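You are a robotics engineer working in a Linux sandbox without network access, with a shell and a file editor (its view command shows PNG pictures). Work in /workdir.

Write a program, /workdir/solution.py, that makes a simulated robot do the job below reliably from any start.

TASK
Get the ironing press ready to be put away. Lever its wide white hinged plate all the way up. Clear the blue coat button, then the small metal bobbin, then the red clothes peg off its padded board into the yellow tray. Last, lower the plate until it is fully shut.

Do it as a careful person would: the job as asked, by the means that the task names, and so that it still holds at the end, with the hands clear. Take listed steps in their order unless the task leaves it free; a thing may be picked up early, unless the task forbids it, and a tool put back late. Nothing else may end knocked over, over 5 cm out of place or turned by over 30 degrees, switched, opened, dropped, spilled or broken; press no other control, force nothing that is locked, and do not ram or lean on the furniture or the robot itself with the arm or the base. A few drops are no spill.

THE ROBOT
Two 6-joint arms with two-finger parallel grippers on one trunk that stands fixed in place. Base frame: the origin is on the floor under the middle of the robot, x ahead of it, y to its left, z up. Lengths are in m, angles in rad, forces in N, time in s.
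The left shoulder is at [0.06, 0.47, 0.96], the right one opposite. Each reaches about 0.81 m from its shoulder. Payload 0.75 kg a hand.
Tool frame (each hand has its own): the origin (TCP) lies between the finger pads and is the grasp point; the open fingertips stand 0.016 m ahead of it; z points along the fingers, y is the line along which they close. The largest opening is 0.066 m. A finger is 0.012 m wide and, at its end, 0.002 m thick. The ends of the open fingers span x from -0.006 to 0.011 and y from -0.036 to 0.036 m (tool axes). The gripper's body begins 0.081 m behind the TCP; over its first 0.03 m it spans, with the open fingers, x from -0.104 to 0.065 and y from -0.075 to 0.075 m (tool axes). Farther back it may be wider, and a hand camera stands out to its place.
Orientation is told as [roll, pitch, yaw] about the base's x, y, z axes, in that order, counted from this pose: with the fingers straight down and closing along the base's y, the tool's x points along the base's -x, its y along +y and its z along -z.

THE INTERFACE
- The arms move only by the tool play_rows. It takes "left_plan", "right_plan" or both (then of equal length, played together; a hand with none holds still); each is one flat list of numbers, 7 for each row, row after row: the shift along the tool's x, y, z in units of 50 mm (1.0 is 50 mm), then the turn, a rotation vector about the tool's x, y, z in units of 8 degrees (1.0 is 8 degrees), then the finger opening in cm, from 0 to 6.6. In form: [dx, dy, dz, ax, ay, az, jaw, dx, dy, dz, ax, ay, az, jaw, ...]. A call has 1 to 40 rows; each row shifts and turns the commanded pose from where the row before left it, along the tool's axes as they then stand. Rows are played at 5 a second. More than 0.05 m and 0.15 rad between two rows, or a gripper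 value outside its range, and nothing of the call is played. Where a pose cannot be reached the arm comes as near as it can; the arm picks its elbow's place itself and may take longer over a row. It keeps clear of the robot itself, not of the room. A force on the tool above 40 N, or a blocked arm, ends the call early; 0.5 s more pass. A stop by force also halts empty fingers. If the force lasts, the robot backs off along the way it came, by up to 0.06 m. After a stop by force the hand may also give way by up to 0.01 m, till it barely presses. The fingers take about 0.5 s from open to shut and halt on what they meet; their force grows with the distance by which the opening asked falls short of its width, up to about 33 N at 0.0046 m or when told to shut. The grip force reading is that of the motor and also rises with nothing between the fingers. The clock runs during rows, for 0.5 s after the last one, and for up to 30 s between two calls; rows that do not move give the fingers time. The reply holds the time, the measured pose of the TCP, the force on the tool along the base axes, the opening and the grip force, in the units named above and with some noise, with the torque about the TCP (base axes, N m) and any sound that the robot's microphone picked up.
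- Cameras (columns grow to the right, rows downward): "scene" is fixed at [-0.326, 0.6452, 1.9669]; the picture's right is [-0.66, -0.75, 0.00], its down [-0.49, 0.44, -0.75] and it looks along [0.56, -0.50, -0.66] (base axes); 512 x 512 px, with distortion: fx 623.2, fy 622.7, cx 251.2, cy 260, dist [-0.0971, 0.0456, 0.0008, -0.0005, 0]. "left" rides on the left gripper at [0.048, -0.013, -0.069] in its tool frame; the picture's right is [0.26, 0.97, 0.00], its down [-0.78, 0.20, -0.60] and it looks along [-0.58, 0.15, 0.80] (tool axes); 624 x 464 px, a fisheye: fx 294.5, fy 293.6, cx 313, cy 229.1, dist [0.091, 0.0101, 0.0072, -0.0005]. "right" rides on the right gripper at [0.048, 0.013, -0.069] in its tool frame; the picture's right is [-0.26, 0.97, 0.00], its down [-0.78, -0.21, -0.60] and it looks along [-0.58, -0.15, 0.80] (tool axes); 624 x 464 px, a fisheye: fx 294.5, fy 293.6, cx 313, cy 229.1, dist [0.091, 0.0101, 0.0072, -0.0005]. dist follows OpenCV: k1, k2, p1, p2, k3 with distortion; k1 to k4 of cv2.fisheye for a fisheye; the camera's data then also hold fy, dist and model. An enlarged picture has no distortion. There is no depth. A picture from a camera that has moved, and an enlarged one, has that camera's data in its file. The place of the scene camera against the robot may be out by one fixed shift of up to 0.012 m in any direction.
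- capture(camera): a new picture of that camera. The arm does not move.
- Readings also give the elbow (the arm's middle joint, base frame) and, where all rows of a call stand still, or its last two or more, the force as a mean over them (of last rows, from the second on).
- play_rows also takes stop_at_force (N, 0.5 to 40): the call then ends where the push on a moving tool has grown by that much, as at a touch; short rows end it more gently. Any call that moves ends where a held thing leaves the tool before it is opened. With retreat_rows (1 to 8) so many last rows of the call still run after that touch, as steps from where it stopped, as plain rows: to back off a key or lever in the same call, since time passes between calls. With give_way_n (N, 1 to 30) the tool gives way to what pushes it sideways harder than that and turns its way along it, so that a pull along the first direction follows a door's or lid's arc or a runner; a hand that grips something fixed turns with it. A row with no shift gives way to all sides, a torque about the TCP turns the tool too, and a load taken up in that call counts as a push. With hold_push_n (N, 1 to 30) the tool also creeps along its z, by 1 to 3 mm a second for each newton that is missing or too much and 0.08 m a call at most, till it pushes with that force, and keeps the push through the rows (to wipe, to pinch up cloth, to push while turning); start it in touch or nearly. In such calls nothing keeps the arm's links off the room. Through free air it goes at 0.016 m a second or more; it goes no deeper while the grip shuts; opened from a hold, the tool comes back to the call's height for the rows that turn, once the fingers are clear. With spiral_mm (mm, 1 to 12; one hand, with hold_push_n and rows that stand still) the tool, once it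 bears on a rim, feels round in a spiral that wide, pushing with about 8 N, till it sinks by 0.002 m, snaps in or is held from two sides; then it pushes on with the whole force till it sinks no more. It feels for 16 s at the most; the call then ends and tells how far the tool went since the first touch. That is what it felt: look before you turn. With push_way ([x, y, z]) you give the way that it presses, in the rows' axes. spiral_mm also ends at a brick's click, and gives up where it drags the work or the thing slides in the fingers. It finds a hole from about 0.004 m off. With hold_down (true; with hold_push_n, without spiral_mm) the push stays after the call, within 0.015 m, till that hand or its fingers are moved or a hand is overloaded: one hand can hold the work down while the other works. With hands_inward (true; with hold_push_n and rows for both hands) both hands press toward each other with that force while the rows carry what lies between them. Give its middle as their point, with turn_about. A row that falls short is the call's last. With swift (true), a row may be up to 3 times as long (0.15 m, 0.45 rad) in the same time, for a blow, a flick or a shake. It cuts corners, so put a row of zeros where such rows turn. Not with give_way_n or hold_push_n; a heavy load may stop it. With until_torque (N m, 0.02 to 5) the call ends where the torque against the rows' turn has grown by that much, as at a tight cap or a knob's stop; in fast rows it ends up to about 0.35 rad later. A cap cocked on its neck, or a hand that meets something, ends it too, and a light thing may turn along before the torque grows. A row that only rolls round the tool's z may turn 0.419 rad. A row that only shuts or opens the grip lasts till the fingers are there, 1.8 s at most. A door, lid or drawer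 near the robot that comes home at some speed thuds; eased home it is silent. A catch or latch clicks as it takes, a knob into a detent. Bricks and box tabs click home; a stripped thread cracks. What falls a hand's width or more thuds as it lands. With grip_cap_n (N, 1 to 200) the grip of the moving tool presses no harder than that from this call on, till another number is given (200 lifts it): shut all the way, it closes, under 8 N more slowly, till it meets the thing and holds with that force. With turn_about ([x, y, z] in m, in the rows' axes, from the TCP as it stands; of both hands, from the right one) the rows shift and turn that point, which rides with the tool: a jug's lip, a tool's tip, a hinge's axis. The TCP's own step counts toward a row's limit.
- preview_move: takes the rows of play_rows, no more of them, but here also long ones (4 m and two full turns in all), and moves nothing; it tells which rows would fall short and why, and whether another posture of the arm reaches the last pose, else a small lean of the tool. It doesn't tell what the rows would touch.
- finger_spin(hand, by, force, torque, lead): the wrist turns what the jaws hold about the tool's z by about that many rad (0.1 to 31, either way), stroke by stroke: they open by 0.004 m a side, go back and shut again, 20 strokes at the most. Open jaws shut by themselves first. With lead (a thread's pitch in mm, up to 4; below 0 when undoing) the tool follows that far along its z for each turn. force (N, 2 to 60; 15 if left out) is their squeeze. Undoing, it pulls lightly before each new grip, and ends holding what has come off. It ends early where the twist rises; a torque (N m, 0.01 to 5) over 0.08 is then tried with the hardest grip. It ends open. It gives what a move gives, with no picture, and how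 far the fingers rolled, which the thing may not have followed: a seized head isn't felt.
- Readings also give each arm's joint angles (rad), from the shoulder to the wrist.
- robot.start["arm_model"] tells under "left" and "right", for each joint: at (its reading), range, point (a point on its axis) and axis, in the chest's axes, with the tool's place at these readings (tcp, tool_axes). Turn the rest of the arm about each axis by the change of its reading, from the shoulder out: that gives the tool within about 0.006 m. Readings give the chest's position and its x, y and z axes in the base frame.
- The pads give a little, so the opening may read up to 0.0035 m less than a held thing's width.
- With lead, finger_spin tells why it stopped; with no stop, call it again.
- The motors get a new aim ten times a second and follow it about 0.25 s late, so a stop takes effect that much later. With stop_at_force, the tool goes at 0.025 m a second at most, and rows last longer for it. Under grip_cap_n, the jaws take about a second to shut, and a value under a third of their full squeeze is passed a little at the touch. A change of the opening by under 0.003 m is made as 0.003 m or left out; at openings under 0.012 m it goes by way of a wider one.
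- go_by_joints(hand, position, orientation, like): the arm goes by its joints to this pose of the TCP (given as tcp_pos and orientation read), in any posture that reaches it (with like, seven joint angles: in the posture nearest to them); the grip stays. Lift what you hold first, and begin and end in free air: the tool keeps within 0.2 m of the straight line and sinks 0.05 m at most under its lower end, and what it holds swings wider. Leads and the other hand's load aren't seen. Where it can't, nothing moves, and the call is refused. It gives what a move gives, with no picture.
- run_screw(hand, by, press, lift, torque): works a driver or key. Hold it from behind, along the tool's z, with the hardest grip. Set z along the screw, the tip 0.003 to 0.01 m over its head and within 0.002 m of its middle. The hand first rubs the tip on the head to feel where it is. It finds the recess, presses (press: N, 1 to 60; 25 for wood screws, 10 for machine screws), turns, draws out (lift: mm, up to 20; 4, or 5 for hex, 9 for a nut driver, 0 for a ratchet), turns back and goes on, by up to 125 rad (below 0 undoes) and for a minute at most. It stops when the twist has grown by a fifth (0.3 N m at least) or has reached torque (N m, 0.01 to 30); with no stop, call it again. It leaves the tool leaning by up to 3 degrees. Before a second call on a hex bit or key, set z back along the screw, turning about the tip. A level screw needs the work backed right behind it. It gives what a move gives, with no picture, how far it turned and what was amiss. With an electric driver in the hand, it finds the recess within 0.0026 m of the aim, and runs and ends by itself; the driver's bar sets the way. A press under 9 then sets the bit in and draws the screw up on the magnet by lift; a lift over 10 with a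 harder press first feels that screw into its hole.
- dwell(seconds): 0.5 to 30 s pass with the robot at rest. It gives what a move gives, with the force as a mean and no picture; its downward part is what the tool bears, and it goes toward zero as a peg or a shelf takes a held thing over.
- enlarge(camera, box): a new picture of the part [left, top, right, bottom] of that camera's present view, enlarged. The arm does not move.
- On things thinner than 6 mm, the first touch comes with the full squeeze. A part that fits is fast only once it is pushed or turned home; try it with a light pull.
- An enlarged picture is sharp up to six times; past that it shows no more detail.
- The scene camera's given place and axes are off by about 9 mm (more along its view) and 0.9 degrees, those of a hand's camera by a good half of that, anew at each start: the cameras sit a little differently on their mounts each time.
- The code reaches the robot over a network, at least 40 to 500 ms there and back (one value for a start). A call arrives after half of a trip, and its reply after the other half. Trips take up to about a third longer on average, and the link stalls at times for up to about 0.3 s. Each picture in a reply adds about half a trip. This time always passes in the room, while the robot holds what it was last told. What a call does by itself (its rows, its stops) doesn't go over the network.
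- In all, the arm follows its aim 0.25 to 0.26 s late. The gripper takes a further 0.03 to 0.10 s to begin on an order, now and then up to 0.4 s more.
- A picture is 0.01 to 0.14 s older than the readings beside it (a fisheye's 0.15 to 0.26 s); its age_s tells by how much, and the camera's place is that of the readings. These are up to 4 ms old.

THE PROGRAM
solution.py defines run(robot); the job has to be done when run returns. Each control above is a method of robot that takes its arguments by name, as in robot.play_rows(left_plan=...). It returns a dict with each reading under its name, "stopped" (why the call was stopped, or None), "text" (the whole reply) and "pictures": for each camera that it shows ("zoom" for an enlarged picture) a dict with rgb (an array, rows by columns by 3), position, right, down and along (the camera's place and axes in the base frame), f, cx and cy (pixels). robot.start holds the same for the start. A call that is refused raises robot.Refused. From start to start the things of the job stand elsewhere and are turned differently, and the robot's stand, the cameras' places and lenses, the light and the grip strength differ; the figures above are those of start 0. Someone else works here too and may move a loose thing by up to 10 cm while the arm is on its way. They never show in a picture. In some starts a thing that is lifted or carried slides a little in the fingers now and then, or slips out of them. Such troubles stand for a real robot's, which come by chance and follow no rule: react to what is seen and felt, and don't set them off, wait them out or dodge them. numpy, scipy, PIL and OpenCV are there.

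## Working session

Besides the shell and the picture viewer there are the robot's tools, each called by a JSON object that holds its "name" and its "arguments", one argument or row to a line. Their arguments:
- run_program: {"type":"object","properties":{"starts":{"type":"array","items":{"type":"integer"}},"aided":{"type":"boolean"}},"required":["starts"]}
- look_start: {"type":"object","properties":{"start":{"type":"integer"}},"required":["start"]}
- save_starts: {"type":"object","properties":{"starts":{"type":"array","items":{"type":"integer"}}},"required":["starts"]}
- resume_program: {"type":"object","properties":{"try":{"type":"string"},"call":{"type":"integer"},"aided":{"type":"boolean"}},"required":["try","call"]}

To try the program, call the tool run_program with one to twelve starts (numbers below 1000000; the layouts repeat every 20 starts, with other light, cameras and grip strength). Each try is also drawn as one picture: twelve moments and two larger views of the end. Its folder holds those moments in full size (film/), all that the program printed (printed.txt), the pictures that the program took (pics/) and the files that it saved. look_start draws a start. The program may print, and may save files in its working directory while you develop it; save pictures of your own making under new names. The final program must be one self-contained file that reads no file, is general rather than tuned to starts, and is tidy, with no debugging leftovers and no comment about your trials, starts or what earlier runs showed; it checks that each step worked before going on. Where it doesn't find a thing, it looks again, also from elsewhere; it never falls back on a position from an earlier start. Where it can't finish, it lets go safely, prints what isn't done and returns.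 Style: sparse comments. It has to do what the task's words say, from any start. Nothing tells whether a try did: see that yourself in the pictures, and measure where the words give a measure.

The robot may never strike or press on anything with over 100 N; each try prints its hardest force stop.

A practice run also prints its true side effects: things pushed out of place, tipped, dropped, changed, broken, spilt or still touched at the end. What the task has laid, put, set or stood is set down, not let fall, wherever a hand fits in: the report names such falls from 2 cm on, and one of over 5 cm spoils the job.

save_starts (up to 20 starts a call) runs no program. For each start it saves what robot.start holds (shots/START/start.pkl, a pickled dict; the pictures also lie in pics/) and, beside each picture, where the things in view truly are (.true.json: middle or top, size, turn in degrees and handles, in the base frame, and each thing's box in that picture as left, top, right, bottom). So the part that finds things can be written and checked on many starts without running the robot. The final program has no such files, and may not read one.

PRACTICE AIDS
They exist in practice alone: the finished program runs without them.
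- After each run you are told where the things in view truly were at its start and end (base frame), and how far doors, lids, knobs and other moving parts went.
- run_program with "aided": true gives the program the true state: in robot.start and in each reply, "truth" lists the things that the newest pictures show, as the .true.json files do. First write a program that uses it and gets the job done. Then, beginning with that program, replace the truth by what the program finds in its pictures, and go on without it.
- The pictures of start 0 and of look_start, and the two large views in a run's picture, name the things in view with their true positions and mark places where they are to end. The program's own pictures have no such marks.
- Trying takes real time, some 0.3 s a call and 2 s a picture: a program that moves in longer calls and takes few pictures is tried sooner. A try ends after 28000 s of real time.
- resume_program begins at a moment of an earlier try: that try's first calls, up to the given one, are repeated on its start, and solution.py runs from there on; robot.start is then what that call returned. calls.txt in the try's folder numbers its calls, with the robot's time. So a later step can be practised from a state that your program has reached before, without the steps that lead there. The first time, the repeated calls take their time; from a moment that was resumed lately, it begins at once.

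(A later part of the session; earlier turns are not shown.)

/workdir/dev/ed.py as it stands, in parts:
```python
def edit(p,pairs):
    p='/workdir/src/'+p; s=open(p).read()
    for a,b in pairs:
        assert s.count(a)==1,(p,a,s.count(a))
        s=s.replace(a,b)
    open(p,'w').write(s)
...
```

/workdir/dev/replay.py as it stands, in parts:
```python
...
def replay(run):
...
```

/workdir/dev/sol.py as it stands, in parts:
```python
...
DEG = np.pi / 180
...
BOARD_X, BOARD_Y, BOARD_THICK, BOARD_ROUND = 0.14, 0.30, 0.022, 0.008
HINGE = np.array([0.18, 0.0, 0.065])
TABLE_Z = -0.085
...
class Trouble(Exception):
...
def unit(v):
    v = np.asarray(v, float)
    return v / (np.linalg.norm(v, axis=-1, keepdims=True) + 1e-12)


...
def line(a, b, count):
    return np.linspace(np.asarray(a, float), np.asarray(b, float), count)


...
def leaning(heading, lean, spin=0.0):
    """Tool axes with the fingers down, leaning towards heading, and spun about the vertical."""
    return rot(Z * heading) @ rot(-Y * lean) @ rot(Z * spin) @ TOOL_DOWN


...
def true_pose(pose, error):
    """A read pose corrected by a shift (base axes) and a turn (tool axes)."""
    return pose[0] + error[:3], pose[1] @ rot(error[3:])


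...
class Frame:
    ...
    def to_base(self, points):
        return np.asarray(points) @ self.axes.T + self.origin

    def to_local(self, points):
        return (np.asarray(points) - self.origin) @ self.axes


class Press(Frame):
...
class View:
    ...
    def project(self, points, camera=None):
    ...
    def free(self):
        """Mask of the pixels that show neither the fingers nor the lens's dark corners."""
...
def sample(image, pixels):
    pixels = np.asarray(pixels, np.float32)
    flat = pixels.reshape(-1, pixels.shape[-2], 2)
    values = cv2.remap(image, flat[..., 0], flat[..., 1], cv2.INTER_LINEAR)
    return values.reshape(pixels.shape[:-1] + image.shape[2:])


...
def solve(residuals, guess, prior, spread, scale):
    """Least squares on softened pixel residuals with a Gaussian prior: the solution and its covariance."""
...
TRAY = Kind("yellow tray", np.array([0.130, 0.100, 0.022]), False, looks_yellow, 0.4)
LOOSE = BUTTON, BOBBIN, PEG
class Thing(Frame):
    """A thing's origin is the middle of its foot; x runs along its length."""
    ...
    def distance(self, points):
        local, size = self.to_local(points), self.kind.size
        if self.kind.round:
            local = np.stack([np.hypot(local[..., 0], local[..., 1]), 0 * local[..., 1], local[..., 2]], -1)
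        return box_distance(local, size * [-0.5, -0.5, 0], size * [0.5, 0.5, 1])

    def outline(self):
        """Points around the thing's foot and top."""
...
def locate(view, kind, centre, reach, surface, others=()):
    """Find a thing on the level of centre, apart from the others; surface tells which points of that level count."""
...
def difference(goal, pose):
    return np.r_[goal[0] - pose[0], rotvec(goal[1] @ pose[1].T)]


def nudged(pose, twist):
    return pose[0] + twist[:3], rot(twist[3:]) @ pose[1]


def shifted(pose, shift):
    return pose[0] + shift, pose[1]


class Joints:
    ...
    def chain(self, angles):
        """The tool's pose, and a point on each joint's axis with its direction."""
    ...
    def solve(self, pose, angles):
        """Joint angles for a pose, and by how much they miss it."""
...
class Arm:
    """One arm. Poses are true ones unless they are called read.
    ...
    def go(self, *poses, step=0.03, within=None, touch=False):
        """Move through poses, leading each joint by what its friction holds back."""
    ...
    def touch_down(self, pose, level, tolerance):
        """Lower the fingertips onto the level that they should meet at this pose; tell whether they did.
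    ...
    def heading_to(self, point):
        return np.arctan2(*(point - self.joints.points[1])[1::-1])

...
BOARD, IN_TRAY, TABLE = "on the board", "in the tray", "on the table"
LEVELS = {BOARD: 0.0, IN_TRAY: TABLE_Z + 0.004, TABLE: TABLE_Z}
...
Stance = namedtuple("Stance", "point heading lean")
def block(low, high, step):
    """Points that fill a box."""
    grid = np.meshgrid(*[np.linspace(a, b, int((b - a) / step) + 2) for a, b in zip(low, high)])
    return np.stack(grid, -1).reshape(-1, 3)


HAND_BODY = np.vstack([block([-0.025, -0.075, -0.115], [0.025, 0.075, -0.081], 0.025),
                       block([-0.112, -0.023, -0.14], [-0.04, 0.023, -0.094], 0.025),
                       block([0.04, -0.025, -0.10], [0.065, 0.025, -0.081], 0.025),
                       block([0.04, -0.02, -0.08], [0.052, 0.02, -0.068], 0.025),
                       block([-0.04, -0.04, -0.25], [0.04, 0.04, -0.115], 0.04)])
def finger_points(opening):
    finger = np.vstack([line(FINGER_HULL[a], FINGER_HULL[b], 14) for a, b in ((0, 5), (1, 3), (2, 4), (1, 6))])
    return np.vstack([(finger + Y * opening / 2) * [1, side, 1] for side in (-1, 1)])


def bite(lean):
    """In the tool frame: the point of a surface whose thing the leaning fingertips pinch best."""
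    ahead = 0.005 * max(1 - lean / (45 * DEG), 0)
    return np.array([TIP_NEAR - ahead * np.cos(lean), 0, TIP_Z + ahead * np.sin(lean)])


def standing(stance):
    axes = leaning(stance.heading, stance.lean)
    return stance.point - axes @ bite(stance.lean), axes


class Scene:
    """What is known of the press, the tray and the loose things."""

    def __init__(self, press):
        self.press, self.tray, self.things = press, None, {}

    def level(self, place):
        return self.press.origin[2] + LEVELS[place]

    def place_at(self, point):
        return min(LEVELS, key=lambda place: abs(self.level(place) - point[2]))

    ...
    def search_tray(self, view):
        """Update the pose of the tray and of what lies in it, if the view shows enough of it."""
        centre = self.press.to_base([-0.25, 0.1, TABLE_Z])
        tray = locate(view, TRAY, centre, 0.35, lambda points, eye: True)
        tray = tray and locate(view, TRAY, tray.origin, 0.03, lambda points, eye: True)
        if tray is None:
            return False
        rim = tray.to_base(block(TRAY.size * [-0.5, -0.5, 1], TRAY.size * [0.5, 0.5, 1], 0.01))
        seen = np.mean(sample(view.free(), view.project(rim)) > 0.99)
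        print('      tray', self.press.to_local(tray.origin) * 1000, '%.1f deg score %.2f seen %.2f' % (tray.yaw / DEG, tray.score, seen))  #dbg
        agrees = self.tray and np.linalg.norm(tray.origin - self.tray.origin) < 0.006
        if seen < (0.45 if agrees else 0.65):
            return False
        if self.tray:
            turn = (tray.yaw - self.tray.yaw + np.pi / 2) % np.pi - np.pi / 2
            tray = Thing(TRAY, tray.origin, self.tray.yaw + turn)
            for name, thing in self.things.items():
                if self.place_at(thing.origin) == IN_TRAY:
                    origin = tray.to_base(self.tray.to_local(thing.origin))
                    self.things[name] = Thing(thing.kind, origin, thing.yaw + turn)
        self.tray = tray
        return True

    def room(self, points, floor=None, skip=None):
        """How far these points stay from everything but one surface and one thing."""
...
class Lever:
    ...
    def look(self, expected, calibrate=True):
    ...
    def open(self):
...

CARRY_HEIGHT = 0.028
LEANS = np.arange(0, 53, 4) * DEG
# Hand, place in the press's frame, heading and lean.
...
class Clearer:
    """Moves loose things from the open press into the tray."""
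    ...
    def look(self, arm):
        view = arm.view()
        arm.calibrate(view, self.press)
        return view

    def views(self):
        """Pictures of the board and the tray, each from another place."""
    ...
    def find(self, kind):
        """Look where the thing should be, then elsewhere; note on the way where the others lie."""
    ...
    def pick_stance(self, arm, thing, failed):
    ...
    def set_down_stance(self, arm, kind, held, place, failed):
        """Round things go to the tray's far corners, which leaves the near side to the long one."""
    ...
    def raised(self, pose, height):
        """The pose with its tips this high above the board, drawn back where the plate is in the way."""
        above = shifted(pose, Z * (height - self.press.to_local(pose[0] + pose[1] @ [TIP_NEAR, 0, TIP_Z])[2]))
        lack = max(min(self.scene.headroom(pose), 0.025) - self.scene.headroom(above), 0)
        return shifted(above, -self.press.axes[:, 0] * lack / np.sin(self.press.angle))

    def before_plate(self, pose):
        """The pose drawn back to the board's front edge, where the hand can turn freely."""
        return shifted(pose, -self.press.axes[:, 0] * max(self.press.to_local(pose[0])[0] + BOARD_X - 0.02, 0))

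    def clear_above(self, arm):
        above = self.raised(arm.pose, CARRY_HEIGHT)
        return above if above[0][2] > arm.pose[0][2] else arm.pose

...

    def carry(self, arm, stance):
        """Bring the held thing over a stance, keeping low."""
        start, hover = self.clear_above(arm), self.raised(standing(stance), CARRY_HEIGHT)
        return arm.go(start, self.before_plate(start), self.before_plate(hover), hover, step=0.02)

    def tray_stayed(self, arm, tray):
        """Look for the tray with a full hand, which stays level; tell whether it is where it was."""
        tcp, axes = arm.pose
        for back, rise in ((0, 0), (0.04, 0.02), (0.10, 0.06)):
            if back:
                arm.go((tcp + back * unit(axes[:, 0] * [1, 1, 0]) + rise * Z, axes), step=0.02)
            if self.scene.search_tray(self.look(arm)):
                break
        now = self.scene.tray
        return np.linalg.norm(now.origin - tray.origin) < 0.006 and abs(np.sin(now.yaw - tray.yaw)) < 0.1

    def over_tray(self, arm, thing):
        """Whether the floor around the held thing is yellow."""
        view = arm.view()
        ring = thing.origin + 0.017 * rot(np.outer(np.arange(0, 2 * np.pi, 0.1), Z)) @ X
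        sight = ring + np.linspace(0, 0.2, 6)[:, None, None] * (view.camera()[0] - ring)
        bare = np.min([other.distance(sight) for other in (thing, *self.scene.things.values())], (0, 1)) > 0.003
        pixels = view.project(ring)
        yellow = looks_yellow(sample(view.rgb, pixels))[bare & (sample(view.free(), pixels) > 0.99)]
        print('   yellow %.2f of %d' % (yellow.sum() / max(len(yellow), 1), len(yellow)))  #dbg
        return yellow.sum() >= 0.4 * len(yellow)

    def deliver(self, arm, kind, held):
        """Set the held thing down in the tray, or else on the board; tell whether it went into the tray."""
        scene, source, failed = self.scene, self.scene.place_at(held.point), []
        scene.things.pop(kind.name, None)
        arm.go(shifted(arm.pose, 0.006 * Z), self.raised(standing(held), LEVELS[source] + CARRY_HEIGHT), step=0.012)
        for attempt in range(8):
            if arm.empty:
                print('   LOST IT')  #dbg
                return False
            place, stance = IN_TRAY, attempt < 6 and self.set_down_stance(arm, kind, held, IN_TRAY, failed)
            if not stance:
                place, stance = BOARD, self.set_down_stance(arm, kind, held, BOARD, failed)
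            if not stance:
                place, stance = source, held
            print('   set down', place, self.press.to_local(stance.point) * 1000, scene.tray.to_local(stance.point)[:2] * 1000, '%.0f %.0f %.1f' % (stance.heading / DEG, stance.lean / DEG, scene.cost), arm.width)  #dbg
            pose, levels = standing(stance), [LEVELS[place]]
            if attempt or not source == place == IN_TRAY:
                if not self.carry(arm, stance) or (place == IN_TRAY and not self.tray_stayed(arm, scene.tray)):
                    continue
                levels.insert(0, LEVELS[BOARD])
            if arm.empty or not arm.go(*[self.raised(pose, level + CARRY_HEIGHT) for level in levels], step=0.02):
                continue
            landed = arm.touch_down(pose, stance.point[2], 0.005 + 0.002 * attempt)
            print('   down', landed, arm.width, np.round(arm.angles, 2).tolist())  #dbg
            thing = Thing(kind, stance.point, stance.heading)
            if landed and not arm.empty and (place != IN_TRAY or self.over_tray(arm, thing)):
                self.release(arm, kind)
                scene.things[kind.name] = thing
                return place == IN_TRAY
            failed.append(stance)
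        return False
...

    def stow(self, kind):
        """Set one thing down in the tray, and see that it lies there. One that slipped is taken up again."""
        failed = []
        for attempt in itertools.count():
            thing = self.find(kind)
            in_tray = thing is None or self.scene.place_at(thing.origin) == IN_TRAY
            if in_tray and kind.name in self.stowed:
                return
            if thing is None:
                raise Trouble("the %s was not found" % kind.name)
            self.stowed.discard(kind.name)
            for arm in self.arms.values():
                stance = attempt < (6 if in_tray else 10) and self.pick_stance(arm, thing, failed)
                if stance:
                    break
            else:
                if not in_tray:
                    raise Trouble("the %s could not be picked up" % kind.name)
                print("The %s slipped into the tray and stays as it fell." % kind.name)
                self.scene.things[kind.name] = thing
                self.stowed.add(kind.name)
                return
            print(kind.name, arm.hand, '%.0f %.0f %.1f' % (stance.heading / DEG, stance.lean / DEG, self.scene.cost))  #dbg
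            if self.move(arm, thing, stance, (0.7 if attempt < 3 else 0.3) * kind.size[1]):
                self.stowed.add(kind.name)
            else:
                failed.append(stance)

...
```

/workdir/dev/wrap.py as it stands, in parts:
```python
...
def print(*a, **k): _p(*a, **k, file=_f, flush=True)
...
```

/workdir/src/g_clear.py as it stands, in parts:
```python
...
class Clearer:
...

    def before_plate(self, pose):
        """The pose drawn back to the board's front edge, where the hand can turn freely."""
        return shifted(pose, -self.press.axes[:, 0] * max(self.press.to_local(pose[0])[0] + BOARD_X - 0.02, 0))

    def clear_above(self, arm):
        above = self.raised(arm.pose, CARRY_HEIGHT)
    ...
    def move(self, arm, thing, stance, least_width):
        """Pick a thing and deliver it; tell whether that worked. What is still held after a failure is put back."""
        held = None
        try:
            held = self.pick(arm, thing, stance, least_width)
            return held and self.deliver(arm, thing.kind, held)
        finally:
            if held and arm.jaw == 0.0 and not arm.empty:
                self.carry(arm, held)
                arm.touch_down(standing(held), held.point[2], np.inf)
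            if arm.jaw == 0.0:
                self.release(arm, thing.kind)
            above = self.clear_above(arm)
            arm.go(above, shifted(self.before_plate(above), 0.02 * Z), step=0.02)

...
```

View /workdir/pics/v.png

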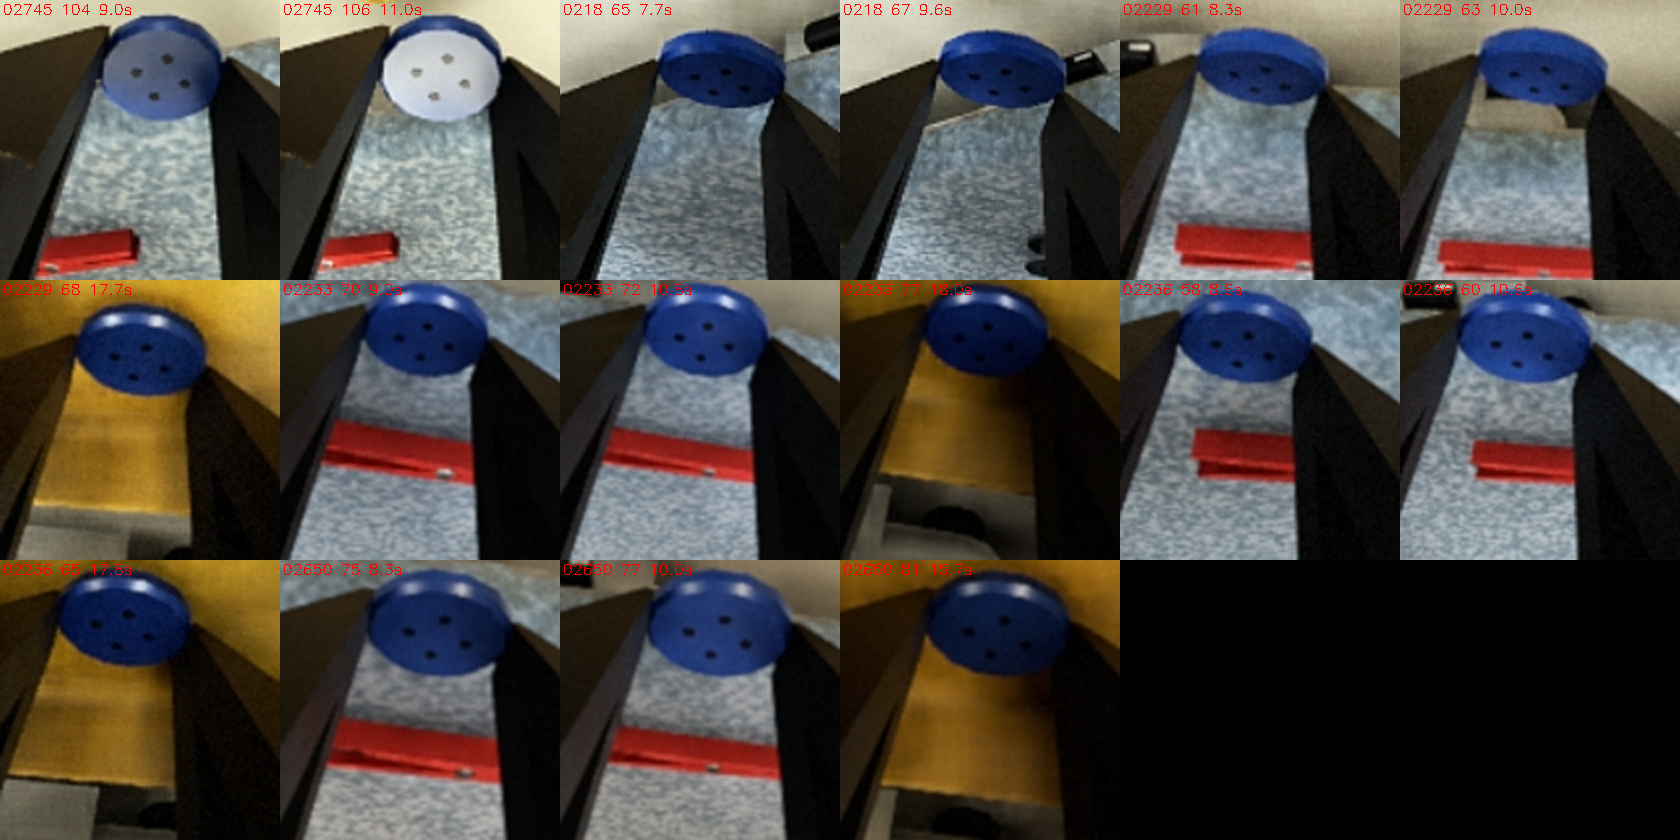

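```bash
cd /workdir
cat dev/replay.py dev/t56.py dev/wrap.py; cat src/b_view.py
```

```text
"""replay.py RUN: re-run the run's own solution.py on its recorded replies; cache every locate call and the arm/press state."""
import sys, glob, pickle, os, builtins, copy, numpy as np
def replay(run):
    fn='/workdir/dev/rp_%s.pkl'%run
    if os.path.exists(fn): return pickle.load(open(fn,'rb'))
    d='/workdir/runs/'+run; recs=[pickle.load(open(f,'rb')) for f in sorted(glob.glob(d+'/rec*.pkl'))]
    src=open(d+'/solution.py').read().split('import pickle, time')[0]; g={'print':lambda *a,**k:None,'__name__':'m'}; exec(src,g)
    out=dict(views={},state={},finds=[])
    class R:
        Refused=RuntimeError
        def __init__(s): s.start=recs[0][2]; s.n=0; s.truth={t['name']:t for t in s.start.get('truth',[])}
        def __getattr__(s,name):
            def call(**kw):
                out['state'][s.n]={a.hand:dict(bias=a.bias.copy(),pose=a.pose,angles=a.angles,mount=a.mount,error=a.error) for a in arms}
                s.n+=1; n,k,r=recs[s.n]; assert n==name,(s.n,n,name); s.truth.update({t['name']:t for t in r.get('truth',[])}); return r
            return call
    r=R(); arms=[]; A=g['Arm']; init=A.__init__; view=A.view; views={}; loc=g['locate']; S=g['Scene']; si=S.__init__; scenes=[]
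    def i2(s,*a): init(s,*a); arms.append(s)
    def v2(s,picture=None):
        v=view(s,picture); v.n=r.n if picture is None else s.hand; v.hand=s.hand; v.truth=dict(r.truth); views[v.n]=v; return v
    def s2(s,*a): si(s,*a); scenes.append(s)
    def l2(v,kind,centre,reach,*surface):
        t=loc(v,kind,centre,reach,*surface); out['finds'].append((v.n,kind.name,centre,reach,t and (t.origin,t.yaw,t.score))); return t
    A.__init__=i2; A.view=v2; g['locate']=l2; S.__init__=s2
    try: g['run'](r)
    except Exception as e: print('replay ended',r.n,repr(e)[:100])
    out['views']={k:dict(hand=v.hand,pose=v.pose,opening=v.opening,mount=v.mount,error=v.error,truth=v.truth) for k,v in views.items()}
    if scenes: out['press']=(scenes[0].press.origin,scenes[0].press.yaw)
    pickle.dump(out,open(fn,'wb')); return out
def views(run):
    from data import load, Press, DEG
    o=replay(run); V=load(run)
    for k,c in o['views'].items():
        if k in V: V[k].mount,V[k].error,V[k].truth=c['mount'],c['error'],c['truth']
    return V,Press(*o['press'],60*DEG),o
from data import *
import sol, sys
from multiprocessing import Pool
sol.print=lambda *a,**k:None
start=pickle.load(open('/workdir/runs/026_start50/rec000.pkl','rb'))[2]
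class R: pass
R.start=start
def f(seed):
    rng=np.random.default_rng(seed); px,py=rng.choice([.53,.58]),rng.choice([-.09,-.04,.01])
    press=Press([px,py,.885],0.0,60*DEG); arms=[Arm(R,'left'),Arm(R,'right')]; c=Clearer(arms,press); s=c.scene
    s.tray=Thing(TRAY,press.to_base([rng.uniform(-.215,-.19),rng.uniform(.13,.3),TABLE_Z]),np.pi/2)
    home=[(-.06,.02),(-.07,.1),(-.085,.19)]; k=seed%3
    for j in range(k,3): s.things[LOOSE[j].name]=Thing(LOOSE[j],press.to_base([*home[j],0]),np.pi/2)
    while True:
        a,d=rng.uniform(0,2*np.pi),rng.uniform(.05,.1); p=np.array(home[k])+d*np.array([np.cos(a),np.sin(a)])
        t=Thing(LOOSE[k],press.to_base([*p,0]),np.pi/2+rng.uniform(-.5,.5))
        if p[0]>-.125 and p[1]<.27 and all(o.distance(t.outline()).min()>.005 for n,o in s.things.items() if n!=t.kind.name): break
    s.things[t.kind.name]=t
    for arm in arms:
        st=c.pick_stance(arm,t,[])
        if st: break
    cost=s.cost; down=None
    if st:
        s.things.pop(t.kind.name); down='tray' if c.set_down_stance(arm,t.kind,st,IN_TRAY,[]) else 'board' if c.set_down_stance(arm,t.kind,st,BOARD,[]) else None
    return k,px,py,p*1000,st and arm.hand,st and round(st.lean/DEG),cost,down
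with Pool(4) as P: res=P.map(f,range(int(sys.argv[1])))
for k in range(3):
    r=[x for x in res if x[0]==k]; print(LOOSE[k].name,len(r),'none',sum(x[4] is None for x in r),'right',sum(x[4]=='right' for x in r),'cost>4',sum(4<x[6]<99 for x in r))
    for x in r:
        if x[4]!='left' or x[6]>4 or x[7]!='tray': print('   ',x[1],x[2],x[3],x[4],x[5],'%.1f'%x[6],x[7])


import pickle, time
np.set_printoptions(precision=1, suppress=True, linewidth=220)
class Log:
    def __init__(s, robot):
        s.r = robot; s.start = robot.start; s.Refused = robot.Refused; s.n = 0; s.truth = {}; s.save('start', {}, robot.start)
    def save(s, name, kw, rep):
        s.truth.update({t['name']: t for t in rep.get('truth', [])}); s.last = rep
        pickle.dump((name, kw, rep), open('rec%03d.pkl' % s.n, 'wb')); s.n += 1
    def __getattr__(s, name):
        def call(**kw):
            rep = getattr(s.r, name)(**kw); s.save(name, kw, rep)
            if rep.get('stopped') or 'out of reach' in rep['text']: print('  [%d] STOP'%(s.n-1), rep.get('stopped') or 'reach')
            return rep
        return call
import builtins, sys
_p = builtins.print
_f = open("log.txt", "w")
def print(*a, **k): _p(*a, **k, file=_f, flush=True)
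if 'run' in globals():
    _run = run
    def run(robot): _run(Log(robot))
class View:
    """A hand camera's picture together with the tool pose it was taken from."""

    def __init__(self, picture, pose, opening, mount, error):
        self.picture, self.pose, self.opening = picture, pose, opening
        self.mount, self.error = mount.copy(), error.copy()
        self.rgb = picture["rgb"].astype(np.float32)
        self.focal = np.array([picture["f"], picture.get("fy", picture["f"])])
        self.centre = np.array([picture["cx"], picture["cy"]])
        self.dist = picture["dist"] if picture.get("model") == "fisheye" else None
        u, _, vt = np.linalg.svd(np.array([picture[k] for k in ("right", "down", "along")]).T)
        self.seat = pose[1].T @ (np.array(picture["position"]) - pose[0]), pose[1].T @ u @ vt

    def camera_in_tool(self, mount=None):
        mount = self.mount if mount is None else mount
        return self.seat[0] + mount[:3], rot(mount[3:]) @ self.seat[1]

    def camera(self, error=None):
        p, axes = true_pose(self.pose, self.error if error is None else error)
        place, turn = self.camera_in_tool()
        return p + axes @ place, axes @ turn

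    def project(self, points, camera=None):
        place, axes = camera or self.camera()
        q = (np.asarray(points) - place) @ axes
        if self.dist is None:
            return q[..., :2] / np.maximum(q[..., 2:], 1e-6) * self.focal + self.centre
        radius = np.linalg.norm(q[..., :2], axis=-1, keepdims=True) + 1e-12
        angle = np.minimum(np.arctan2(radius, q[..., 2:]), 1.5)
        return q[..., :2] / radius * self.bend(angle) * self.focal + self.centre

    def bend(self, angle):
        return angle * np.polyval([*self.dist[::-1], 1.0], angle ** 2)

    def free(self):
        """Mask of the pixels that show neither the fingers nor the lens's dark corners."""
        height, width = self.rgb.shape[:2]
        mask = np.ones((height, width), np.float32)
        if self.dist is not None:
            v, u = np.mgrid[:height, :width]
            mask[np.hypot(u - self.centre[0], v - self.centre[1]) > 1.2 * self.focal[0]] = 0
        for side in (-1, 1):
            hull = FINGER_HULL * [1, side, 1] + [0, side * self.opening / 2, 0]
            wires = np.concatenate([line(a, hull, 8).reshape(-1, 3) for a in hull[:, None] + 0 * hull])
            pixels = np.clip(self.project(wires, self.camera_in_tool()), -3000, 3000)
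            cv2.fillConvexPoly(mask, cv2.convexHull(pixels.astype(np.int32)), 0)
        return cv2.erode(mask, np.ones((5, 5), np.uint8), borderValue=0)


FINGER_HULL = np.array([
    [TIP_NEAR, 0, TIP_Z], [TIP_FAR, 0, TIP_Z], [TIP_NEAR, 0.0015, TIP_Z],
    [-0.027, 0.006, -0.048], [0.0135, 0.029, -0.032], [0.022, 0.004, -0.048],
    [0.0, 0.05, -0.048], [-0.015, 0.02, -0.068], [0.02, 0.03, -0.068]])


def sample(image, pixels):
    pixels = np.asarray(pixels, np.float32)
    flat = pixels.reshape(-1, pixels.shape[-2], 2)
    values = cv2.remap(image, flat[..., 0], flat[..., 1], cv2.INTER_LINEAR)
    return values.reshape(pixels.shape[:-1] + image.shape[2:])


def blueness(rgb):
    return np.log((rgb[..., 2] + 8) / (rgb[..., 0] + 8))


def grey(rgb):
    return rgb.mean(-1)


def find_edges(view, points, normals, reach, accept, camera=None, free=None, side=3.0):
    """Search across an expected outline; return the edge pixels, their normals and which count."""
    pixels = view.project(points, camera)
    across = unit(view.project(points + 1e-4 * normals, camera) - pixels)
    along = across[:, ::-1] * [1, -1]
    steps = np.arange(-reach - side, reach + side + 0.1, 0.5)
    track = pixels[:, None] + steps[:, None] * across[:, None]
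    colours = np.mean([sample(view.rgb, track + k * along[:, None]) for k in (-2, -1, 0, 1, 2)], 0)
    colours = cv2.GaussianBlur(colours, (7, 1), 1.0)
    n = int(2 * side)
    inside, outside = colours[:, :-2 * n], colours[:, 2 * n:]
    slope = (colours[:, n + 1:1 - n] - colours[:, n - 1:-1 - n]) * unit(outside - inside)
    score = np.maximum(slope.sum(-1), 0) * accept(inside, outside)
    visible = sample(np.ones(view.rgb.shape[:2], np.float32) if free is None else free, track) > 0.99
    score *= visible[:, :-2 * n] & visible[:, 2 * n:]
    rows = np.arange(len(points))
    best = np.clip((score * (1 - 0.3 * (steps[n:-n] / reach) ** 2)).argmax(1), 1, score.shape[1] - 2)
    before, peak, after = (score[rows, best + k] for k in (-1, 0, 1))
    good = (peak > 3) & (before > 0) & (after > 0) & (peak >= np.maximum(before, after))
    shift = 0.25 * (before - after) / np.minimum(before - 2 * peak + after, -1e-6)
    offset = steps[n:-n][best] + np.clip(shift, -0.25, 0.25)
    return pixels + offset[:, None] * across, across, good


def misfit(view, points, edges, camera):
    pixels, across, good = edges
    return ((view.project(points, camera) - pixels) * across).sum(1)[good]


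def solve(residuals, guess, prior, spread, scale):
    """Least squares on softened pixel residuals with a Gaussian prior: the solution and its covariance."""
    def total(x):
        r = residuals(x) / scale
        return np.r_[np.sign(r) * np.sqrt(np.log1p(r * r)) * 0.6, (x - prior) / spread]
    fit = least_squares(total, guess, x_scale=spread, max_nfev=25)
    return fit.x, np.linalg.inv(fit.jac.T @ fit.jac)


def finger_outline(opening):
    points, normals = [], []
    for side in (-1, 1):
        flip, shift = np.array([1, side, 1]), Y * side * opening / 2
        near, far = np.array([TIP_NEAR, 0, TIP_Z]), np.array([TIP_FAR, 0, TIP_Z])
        inner, outer = np.array([-0.382, 0.098, -1]), np.array([0.124, 0.584, -1])
        for a, b in ((near - 0.002 * X, far + 0.002 * X),
                     (far + 0.002 * inner, far + 0.02 * inner),
                     (near + 0.0015 * Y + 0.002 * outer, near + 0.0015 * Y + 0.018 * outer)):
            points.append(line(a, b, 10) * flip + shift)
            normals.append(np.tile(unit((b - a) * flip), (10, 1)))
    return np.concatenate(points), np.concatenate(normals)


def fit_mount(views):
    """Where the camera truly sits on its gripper, from the outlines of the fingertips."""
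    def against_light(inside, outside):
        return (grey(inside) < 110) & (grey(outside) > 1.25 * grey(inside) + 15)

    mount, outlines = np.zeros(6), []
    for view in views:
        points, directions = finger_outline(view.opening)
        normals = unit(np.cross(directions, points - view.seat[0]))
        cores = np.array([0.002, 0.004, 0.0]) + Y * view.opening / 2
        cores = cores * np.stack([np.ones(len(points)), np.sign(points[:, 1]), np.ones(len(points))], 1)
        outlines.append((points, normals * np.sign(((points - cores) * normals).sum(1))[:, None]))
    spread = np.r_[[0.004] * 3, [0.3 * DEG] * 3]
    for reach, scale in ((24, 6), (12, 2), (5, 0.8), (3, 0.5)):
        edges = [find_edges(v, *o, reach * v.focal[0] / 300, against_light, v.camera_in_tool(mount))
                 for v, o in zip(views, outlines)]

        def residuals(m):
            return np.concatenate([misfit(v, o[0], e, v.camera_in_tool(m))
                                   for v, o, e in zip(views, outlines, edges)])
        mount = solve(residuals, mount, 0, spread, scale)[0]
    return mount
```

```bash
cd /workdir/dev && cat > /tmp/e2.py <<'EOF'
import sys; sys.path.insert(0, '/workdir/dev')
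from ed import edit
s=open('/workdir/src/g_clear.py').read()
def part(a,b): i=s.index(a); return s[i:s.index(b,i)]
edit('g_clear.py', [
("CARRY_HEIGHT = 0.028\n", "CARRY_HEIGHT, LOW_LANE = 0.028, LEVELS[IN_TRAY] + 0.044\n"),
(part("    def before_plate(", "    def clear_above"), '''    def before_plate(self, pose, beyond=-0.02):
        """The pose drawn back to the board's front edge or beyond it, where the hand can turn freely."""
        return shifted(pose, -self.press.axes[:, 0] * max(self.press.to_local(pose[0])[0] + BOARD_X + beyond, 0))

'''),
(part("    def carry(", "    def over_tray"), '''    def carry(self, arm, stance):
        """Bring the held thing over a stance, close above the board and then close above the tray's rim."""
        start, hover = self.clear_above(arm), self.raised(standing(stance), CARRY_HEIGHT)
        edge = self.before_plate(start)
        if self.scene.place_at(stance.point) == BOARD:
            return arm.go(start, edge, self.before_plate(hover), hover, step=0.02)
        hover = self.raised(standing(stance), LOW_LANE)
        if self.press.to_local(arm.pose[0])[2] < 0:
            return arm.go(self.raised(arm.pose, LOW_LANE), hover, step=0.02)
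        turn = difference(hover, edge) * [0, 0, 0, 1, 1, 1]
        step_down = [self.raised(self.before_plate(nudged(edge, share * turn), 0.06), height)
                     for share, height in ((0.3, CARRY_HEIGHT), (0.5, LOW_LANE))]
        return arm.go(start, edge, *step_down, hover, step=0.02)

    def tray_stayed(self, arm):
        """Look for the tray with a full hand, which stays level; tell whether it is where it was."""
        was, pose = self.scene.tray, arm.pose
        for back, rise in ((0, 0), (0.05, 0), (0.08, 0.06), (0.10, 0.12)):
            if back:
                arm.go(shifted(pose, back * unit(pose[1][:, 0] * [1, 1, 0]) + rise * Z), step=0.02)
            if self.scene.search_tray(self.look(arm)):
                break
        return is_same_place(self.scene.tray, was) and (not back or arm.go(pose, step=0.02))

'''),
(part("        scene, source, failed =", "            landed = arm.touch_down(pose"), part("        scene, source, failed =", "            pose, levels =") + '''            if not self.carry(arm, stance) or arm.empty or (place == IN_TRAY and not self.tray_stayed(arm)):
                continue
'''),
("landed = arm.touch_down(pose, stance.point[2], 0.005 + 0.002 * attempt)", "landed = not arm.empty and arm.touch_down(standing(stance), stance.point[2], 0.005 + 0.002 * attempt)"),
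(part("    def stow(", "            print(kind.name, arm.hand"), '''    def stow(self, kind):
        """Bring one thing into the tray, and see that it lies there."""
        failed = []
        for attempt in itertools.count():
            thing = self.find(kind)
            if thing is None and kind.name not in self.stowed:
                raise Trouble("the %s was not found" % kind.name)
            if thing is None or self.scene.place_at(thing.origin) == IN_TRAY:
                if kind.name not in self.stowed:
                    print("The %s slipped and fell into the tray." % kind.name)
                self.stowed.add(kind.name)
                return
            if attempt == 10:
                raise Trouble("the %s could not be moved" % kind.name)
            self.stowed.discard(kind.name)
            for arm in self.arms.values():
                stance = self.pick_stance(arm, thing, failed)
                if stance:
                    break
            else:
                raise Trouble("the %s lies out of reach" % kind.name)
'''),
])
edit('e_scene.py', [
("""        agrees = self.tray and np.linalg.norm(tray.origin - self.tray.origin) < 0.006
        if seen < (0.45 if agrees else 0.65):
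""", """        if seen < (0.45 if self.tray and is_same_place(tray, self.tray) else 0.65):
"""),
("class Scene:\n", '''def is_same_place(thing, other):
    return np.linalg.norm(thing.origin - other.origin) < 0.006 and abs(np.sin(thing.yaw - other.yaw)) < 0.1


class Scene:
''')])
EOF
python /tmp/e2.py && bash build.sh && cat data.py && cat > t62.py <<'EOF'
from data import *
import sol, sys, replay
sol.print=lambda *a,**k:None
sol.TRAY=TRAY=TRAY._replace(least_score=0.05)
for run in sys.argv[1:]:
    V,press,o=replay.views(run); sc=Scene(press); shift=None
    for n,v in sorted((k,v) for k,v in V.items() if isinstance(k,int)):
        if o['views'].get(n,{}).get('hand')!='left' or 'battery tray' not in v.truth: continue
        tcp,axes=true_pose(v.pose,v.error); tip=press.to_local(tcp+axes@[0,0,.016])
        if tip[2]>0 or tip[0]>-.14: continue
        tr=v.truth['battery tray']; true=np.array(tr['centre'])-v.truth['ironing press plate']['pivot']+HINGE
        t=locate(v,TRAY,press.to_base([-0.25,0.1,TABLE_Z]),0.35,lambda p,e:True); t=t and locate(v,TRAY,t.origin,0.03,lambda p,e:True)
        if not t: print(run,n,'none'); continue
        rim=t.to_base(block(TRAY.size*[-.5,-.5,1],TRAY.size*[.5,.5,1],.01)); seen=np.mean(sample(v.free(),v.project(rim))>.99)
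        print(run,n,'h %.0f w %.0f'%(tip[2]*1000+81,v.opening*1000),'err',np.round((press.to_local(t.origin)-true)[:2]*1000),'yaw %.0f'%((t.yaw/DEG-tr['turn']+90)%180-90 if 'turn' in tr else t.yaw/DEG),'score %.2f seen %.2f'%(t.score,seen))
EOF
python t62.py 028_start50 028_start52 028_start47 022_start29 022_start33 026_start48 027_start45 2>&1 | tail -70
```

```text
import sys, glob, pickle, time; sys.path.insert(0,'/workdir/dev')
import os; os.system('cat /workdir/src/*.py > /workdir/dev/sol.py')
from sol import *
np.set_printoptions(precision=1, suppress=True, linewidth=200)
def load(run):
    run=glob.glob('/workdir/runs/'+run)[0]; out={}; last=None
    for f in sorted(glob.glob(run+'/rec*.pkl')):
        n,kw,r=pickle.load(open(f,'rb')); i=int(f[-7:-4])
        if 'left_tcp_pos' in r: last=r
        def mk(h,pic):
            v=View(pic,read_pose(last,h),last[h+'_width'],np.zeros(6),np.zeros(6)); v.hand=h; v.truth={t['name']:t for t in r.get('truth',[])}; v.rep=last; return v
        if n=='start':
            out['start']=r
            for h in ('left','right'):
                if h in r['pictures']: out[h]=mk(h,r['pictures'][h])
        elif n in('capture','enlarge') and kw['camera']!='scene': out[i]=mk(kw['camera'],list(r['pictures'].values())[0])
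    return out
def show(ims,cols=3,w=None):
    ims=[np.clip(i,0,255).astype(np.uint8) for i in ims]
    if w: ims=[cv2.resize(i,(w,w*i.shape[0]//i.shape[1]),interpolation=cv2.INTER_AREA) for i in ims]
    H=max(i.shape[0] for i in ims); W=max(i.shape[1] for i in ims)
    ims=[np.pad(i,((0,H-i.shape[0]),(0,W-i.shape[1]),(0,0))) for i in ims]
    while len(ims)%cols: ims.append(np.zeros_like(ims[0]))
    cv2.imwrite('/workdir/pics/v.png',np.vstack([np.hstack(ims[i:i+cols]) for i in range(0,len(ims),cols)])[:,:,::-1])
def dots(im,uv,col=(255,0,255),r=1):
    for u in np.asarray(uv).reshape(-1,2):
        if abs(u).max()<5000: cv2.circle(im,(int(round(u[0]*4)),int(round(u[1]*4))),r*4,col,-1,cv2.LINE_AA,2)
S7=[1,2,3,5,7,8,10,11,14,16,18,19]
replay ended 63 AssertionError((63, 'capture', 'play_rows'))
replay ended 67 AssertionError((67, 'capture', 'play_rows'))
replay ended 62 AssertionError((62, 'capture', 'play_rows'))
022_start29 68 h 6 w 20 err [ 6. -0.] yaw 89 score 0.24 seen 0.64
022_start29 104 h 2 w 20 err [2. 1.] yaw -84 score 0.33 seen 0.55
022_start29 125 h 3 w 13 err [-1. -2.] yaw -86 score 0.27 seen 0.53
022_start33 77 h 2 w 20 err [16. -4.] yaw 78 score 0.26 seen 0.55
022_start33 103 h 1 w 20 err [-28.  -4.] yaw -82 score 0.32 seen 0.49
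022_start33 130 h 1 w 13 err [2. 0.] yaw -87 score 0.31 seen 0.51
026_start48 71 h 3 w 20 err [ 13. -20.] yaw 46 score 0.28 seen 0.51
026_start48 98 h 3 w 20 err [-35.   3.] yaw 85 score 0.32 seen 0.42
026_start48 228 h 1 w 13 err [-2. -2.] yaw 90 score 0.24 seen 0.43
replay ended 68 AssertionError((68, 'capture', 'play_rows'))
```

```bash
cd /workdir/dev && cat > t63.py <<'EOF'
from data import *
import sol, sys
from multiprocessing import Pool
sol.print=lambda *a,**k:None
start=pickle.load(open('/workdir/runs/026_start50/rec000.pkl','rb'))[2]
class R: pass
R.start=start
def f(seed):
    rng=np.random.default_rng(seed); px,py=rng.choice([.53,.58]),rng.choice([-.09,-.04,.01])
    press=Press([px,py,.885],0.0,60*DEG); arms=[Arm(R,'left'),Arm(R,'right')]; c=Clearer(arms,press); s=c.scene
    s.tray=Thing(TRAY,press.to_base([rng.uniform(-.215,-.19),rng.uniform(.13,.3),TABLE_Z]),np.pi/2)
    home=[(-.06,.02),(-.07,.1),(-.085,.19)]; out=[]
    for j in range(3): s.things[LOOSE[j].name]=Thing(LOOSE[j],press.to_base([*home[j],0]),np.pi/2)
    for k in range(3):
        t=s.things[LOOSE[k].name]; moved=rng.random()<.4
        while moved:
            a,d=rng.uniform(0,2*np.pi),rng.uniform(.05,.1); p=np.array(home[k])+d*np.array([np.cos(a),np.sin(a)])
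            t=Thing(LOOSE[k],press.to_base([*p,0]),np.pi/2+rng.uniform(-.5,.5))
            if p[0]>-.125 and p[1]<.27 and all(o.distance(t.outline()).min()>.005 for n,o in s.things.items() if n!=t.kind.name): break
        s.things[t.kind.name]=t
        for arm in arms:
            st=c.pick_stance(arm,t,[])
            if st: break
        if not st: break
        s.things.pop(t.kind.name); down=c.set_down_stance(arm,t.kind,st,IN_TRAY,[])
        if not down: break
        arm.read=c.raised(standing(st),CARRY_HEIGHT); q=arm.angles=arm.joints.solve(arm.read,np.array([-arm.heading_to(t.origin),.4,1.5,0,1.,0]))[0]
        way=[]; arm.go=lambda *p,**k: way.extend(p)
        if len(sys.argv)>2:
            st0,hv=c.clear_above(arm),c.raised(standing(down),CARRY_HEIGHT); way=[st0,c.before_plate(st0),hv,c.raised(hv,-.053)]
        else: c.carry(arm,down)
        load=Thing(t.kind,np.zeros(3),0.0).outline()@leaning(0,st.lean)+bite(st.lean); fing=finger_points(t.kind.size[1])
        last=arm.read; rb=rf=rl=fore=9; wr=9; jump=0; miss=0; spare=9; rows=0; high=0
        for p in way:
            tw=difference(p,last); n=int(max(np.linalg.norm(tw[:3])/.02,np.linalg.norm(tw[3:])/.07))+1; rows+=n
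            for i in range(n):
                last=nudged(last,tw/n); q2,m=arm.joints.solve(last,q); jump=max(jump,abs(q2-q).max()); q=q2; miss=max(miss,m); wr=min(wr,q[4]); spare=min(spare,abs(q[:,None]-arm.joints.range).min())
                rb=min(rb,s.room(last[0]+HAND_BODY@last[1].T)); rf=min(rf,s.room(last[0]+fing@last[1].T)); rl=min(rl,s.room(last[0]+load@last[1].T)); fore=min(fore,s.room(line(*arm.joints.chain(q)[1][[2,4]],6)))
                tip=last[0]+last[1]@bite(st.lean); high+=(abs(s.tray.to_local(tip)[:2])<[.07,.055]).all() and press.to_local(tip)[2]>-.031
        out.append((k,moved,px,py,arm.hand,round(st.heading/DEG),round(st.lean/DEG),round(down.heading/DEG),round(down.lean/DEG),rb*1000,rf*1000,rl*1000,fore*1000,wr,jump,miss*1000,spare,rows,high))
        s.things[t.kind.name]=Thing(t.kind,down.point,down.heading)
    return out
with Pool(4) as P: res=sum(P.map(f,range(int(sys.argv[1]))),[])
np.set_printoptions(precision=2)
print('body fingers load forearm wrist jump miss spare rows high')
for k in range(3):
    a=np.array([x[9:] for x in res if x[0]==k]); print(LOOSE[k].name,len(a)); print(np.percentile(a,[0,5,50,95,100],axis=0))
for x in res:
    if x[9]<6 or x[10]<8 or x[11]<8 or x[13]<.1 or x[14]>.3 or x[15]>1: print(x[:9],np.array(x[9:]))
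EOF
time python t63.py 60
```

```text
body fingers load forearm wrist jump miss spare rows high
blue coat button 60
[[ 13.92  14.99  16.    99.51   0.22   0.07   0.     0.07  16.     0.  ]
 [ 18.21  15.97  16.    99.51   0.39   0.07   0.01   0.21  18.     0.  ]
 [ 26.4   24.31  23.51 137.17   0.6    0.11   0.02   0.44  23.     0.  ]
 [ 65.38  26.    26.   171.13   0.73   0.2    0.03   0.6   30.05   0.  ]
 [ 69.32  26.    26.   188.59   0.88   0.27   0.03   0.68  36.     6.  ]]
metal bobbin 60
[[ 14.22  17.    17.    95.81   0.29   0.07   0.     0.34  15.     0.  ]
 [ 16.85  20.2   19.83  99.02   0.4    0.08   0.     0.4   16.     0.  ]
 [ 25.    25.83  25.01 106.79   0.73   0.1    0.01   0.51  20.     0.  ]
 [ 58.12  26.    26.   157.19   0.87   0.2    0.03   0.72  26.1    7.  ]
 [ 70.55  26.    26.   183.24   0.93   0.22   0.03   0.9   31.     7.  ]]
red clothes peg 60
[[ 11.79  19.33  12.94  68.69  -0.69   0.06   0.     0.    13.     0.  ]
 [ 13.69  19.37  14.92  80.33   0.1    0.06   0.     0.35  13.     0.  ]
 [ 25.02  19.77  23.51  88.38   0.84   0.08   0.01   0.69  15.5    7.  ]
 [ 27.21  27.97  24.28 103.08   0.97   0.67  12.05   0.89  33.15  10.1 ]
 [ 48.91  28.    26.   114.25   0.97   0.97 287.79   0.9   41.    15.  ]]
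(2, True, np.float64(0.58), np.float64(0.01), 'left', 270, 44, 8, 40) [15.63 25.86 16.93 82.21 -0.69  0.67  0.17  0.65 30.    0.  ]
(2, True, np.float64(0.58), np.float64(0.01), 'left', 265, 52, 5, 48) [ 13.66  25.89  15.86  68.69   0.18   0.32 251.38   0.    32.    12.  ]
(2, True, np.float64(0.58), np.float64(-0.09), 'left', 281, 44, 23, 40) [ 13.69  25.86  18.95 114.25   0.11   0.68   0.02   0.51  33.     0.  ]
(2, True, np.float64(0.53), np.float64(-0.04), 'left', 266, 48, 0, 48) [ 13.88  26.    23.89  80.61   0.08   0.89 287.79   0.    29.     0.  ]
(2, True, np.float64(0.58), np.float64(0.01), 'left', 270, 52, 3, 48) [ 11.79  27.97  14.93  73.44   0.15   0.34 237.75   0.    30.    10.  ]
(2, True, np.float64(0.58), np.float64(-0.04), 'left', 282, 44, -3, 40) [25.   27.97 16.61 83.52  0.06  0.97  0.03  0.62 26.    8.  ]
real	2m37.738s
user	5m8.399s
sys	0m0.284s
```

```bash
cd /workdir/dev && nproc && time python t63.py 60 old
```

```text
2
body fingers load forearm wrist jump miss spare rows high
blue coat button 60
[[ 13.92  10.56  15.43  99.51   0.27   0.07   0.     0.07  13.     5.  ]
 [ 18.21  13.3   16.    99.51   0.4    0.09   0.01   0.21  15.     5.  ]
 [ 26.4   15.3   16.49 137.17   0.56   0.12   0.02   0.44  20.     6.  ]
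 [ 53.75  19.09  17.6  171.13   0.71   0.18   0.03   0.6   31.05  12.  ]
 [ 56.01  19.56  18.32 188.59   0.8    0.27   0.03   0.68  33.    13.  ]]
metal bobbin 60
[[ 14.22  14.99  15.4   95.81   0.29   0.07   0.     0.34  15.     6.  ]
 [ 16.85  15.29  16.17  99.02   0.4    0.08   0.     0.4   15.     6.  ]
 [ 25.    17.79  17.05 106.79   0.69   0.1    0.01   0.51  19.     9.  ]
 [ 54.05  19.52  18.36 157.19   0.83   0.14   0.03   0.72  27.15  13.  ]
 [ 57.89  19.88  18.74 183.24   0.89   0.15   0.03   0.97  32.    14.  ]]
red clothes peg 60
[[ 11.79  13.18   8.61  68.69  -0.86   0.05   0.     0.37  13.     7.  ]
 [ 13.69  15.47   8.92  80.33   0.16   0.06   0.     0.48  13.     7.  ]
 [ 25.02  19.56  12.66  88.38   0.8    0.09   0.01   0.68  14.     8.  ]
 [ 27.2   22.62  20.97 103.08   0.97   0.38   0.03   0.89  37.15  22.  ]
 [ 41.05  26.57  21.27 114.25   0.99   1.09   1.38   0.9   45.    30.  ]]
(2, True, np.float64(0.58), np.float64(0.01), 'left', 270, 44, 8, 40) [15.63 21.37  8.91 82.21  0.21  0.37  0.03  0.65 34.   22.  ]
(2, True, np.float64(0.58), np.float64(0.01), 'left', 265, 52, 5, 48) [13.66 23.3   8.61 68.69 -0.84  0.56  0.98  0.56 36.   22.  ]
(2, True, np.float64(0.58), np.float64(-0.09), 'left', 281, 44, 23, 40) [ 13.69  25.19   9.66 114.25   0.25   0.36   0.03   0.49  37.    20.  ]
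(2, True, np.float64(0.53), np.float64(-0.04), 'left', 266, 48, 0, 48) [13.88 21.73 10.   80.61 -0.86  1.09  1.38  0.69 33.   16.  ]
(2, True, np.float64(0.58), np.float64(0.01), 'left', 270, 52, 3, 48) [11.79 21.48  8.76 73.44 -0.83  0.79  0.12  0.56 35.   21.  ]
(2, True, np.float64(0.58), np.float64(-0.04), 'left', 282, 44, -3, 40) [25.   21.76  9.23 83.52  0.26  0.33  0.03  0.62 30.   17.  ]
real	2m39.959s
user	5m9.678s
sys	0m0.315s
```

```bash
cd /workdir/dev && cat > /tmp/e3.py <<'EOF'
import sys; sys.path.insert(0, '/workdir/dev')
from ed import edit
s=open('/workdir/src/g_clear.py').read()
def part(a,b): i=s.index(a); return s[i:s.index(b,i)]
edit('g_clear.py', [
(part("    def before_plate(", "    def clear_above"), '''    def before_plate(self, pose):
        """The pose drawn back to the board's front edge, where the hand can turn freely."""
        return shifted(pose, -self.press.axes[:, 0] * max(self.press.to_local(pose[0])[0] + BOARD_X - 0.02, 0))

'''),
(part("    def carry(", "    def tray_stayed"), '''    def carry(self, arm, held, stance):
        """Bring the held thing over a stance, close above the board and then close above the tray's rim."""
        start, hover = self.clear_above(arm), self.raised(standing(stance), CARRY_HEIGHT)
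        if self.scene.place_at(stance.point) == BOARD:
            return arm.go(start, self.before_plate(start), self.before_plate(hover), hover, step=0.02)
        way = [self.raised(arm.pose, LOW_LANE)]
        if self.press.to_local(arm.pose[0])[2] > 0:
            way = [start, self.before_plate(start)]
            turn = (stance.heading - held.heading + np.pi) % (2 * np.pi) - np.pi
            for share, height in ((0.3, CARRY_HEIGHT), (0.6, LOW_LANE)):
                point = self.press.to_base([-BOARD_X - 0.055, self.press.to_local(held.point)[1], height])
                way.append(standing(Stance(point, held.heading + share * turn, min(stance.lean, 24 * DEG))))
        return arm.go(*way, self.raised(standing(stance), LOW_LANE), step=0.02)

'''),
("return is_same_place(self.scene.tray, was) and (not back or arm.go(pose, step=0.02))", "return (not back or arm.go(pose, step=0.02)) and is_same_place(self.scene.tray, was)"),
("if not self.carry(arm, stance) or", "if not self.carry(arm, held, stance) or"),
("self.carry(arm, held)\n", "self.carry(arm, held, held)\n"),
])
EOF
python /tmp/e3.py && sed -i 's/c.carry(arm,down)/c.carry(arm,st,down)/; s/Pool(4)/Pool(2)/' t63.py && time python t63.py 60
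```

```text
body fingers load forearm wrist jump miss spare rows high
blue coat button 60
[[ 13.92  14.99  16.    99.51   0.27   0.08   0.     0.    15.     0.  ]
 [ 18.21  15.97  16.    99.51   0.4    0.09   0.01   0.2   16.95   0.  ]
 [ 26.4   24.31  23.43 136.98   0.6    0.12   0.02   0.43  22.     0.  ]
 [ 65.42  26.    26.   169.94   0.73   0.18   0.03   0.59  33.05   0.  ]
 [ 69.32  26.    26.   188.59   0.91   0.27 174.66   0.68  41.     6.  ]]
metal bobbin 60
[[ 14.22  17.    17.    95.81   0.29   0.08   0.     0.29  14.     0.  ]
 [ 16.85  20.2   19.83  99.02   0.4    0.08   0.     0.37  15.     0.  ]
 [ 25.    25.9   25.01 106.79   0.73   0.1    0.01   0.51  19.     0.  ]
 [ 58.12  26.    26.   157.19   0.87   0.13   0.03   0.72  29.05   6.  ]
 [ 70.74  26.    26.   183.24   0.94   0.17   0.03   0.97  34.     7.  ]]
red clothes peg 60
[[ 11.79  15.57   8.63  68.69   0.4    0.06   0.     0.37  12.     0.  ]
 [ 13.69  15.58  13.62  80.33   0.49   0.06   0.     0.5   13.     0.  ]
 [ 25.02  15.96  23.16  88.38   0.84   0.08   0.01   0.69  15.     6.  ]
 [ 27.21  27.63  24.21 103.08   0.97   0.17   0.03   0.89  36.    14.1 ]
 [ 48.91  28.    26.   114.25   1.02   0.23   0.03   0.9   40.    16.  ]]
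(0, True, np.float64(0.58), np.float64(-0.04), 'left', -49, 52, 38, 40) [ 39.2   21.21  22.57 152.47   0.39   0.25  59.04   0.04  41.     0.  ]
(0, True, np.float64(0.58), np.float64(-0.09), 'left', -56, 52, -49, 24) [ 42.41  17.17  20.84 137.36   0.6    0.26 174.66   0.    26.     0.  ]
real	2m42.331s
user	4m59.417s
sys	0m0.233s
```

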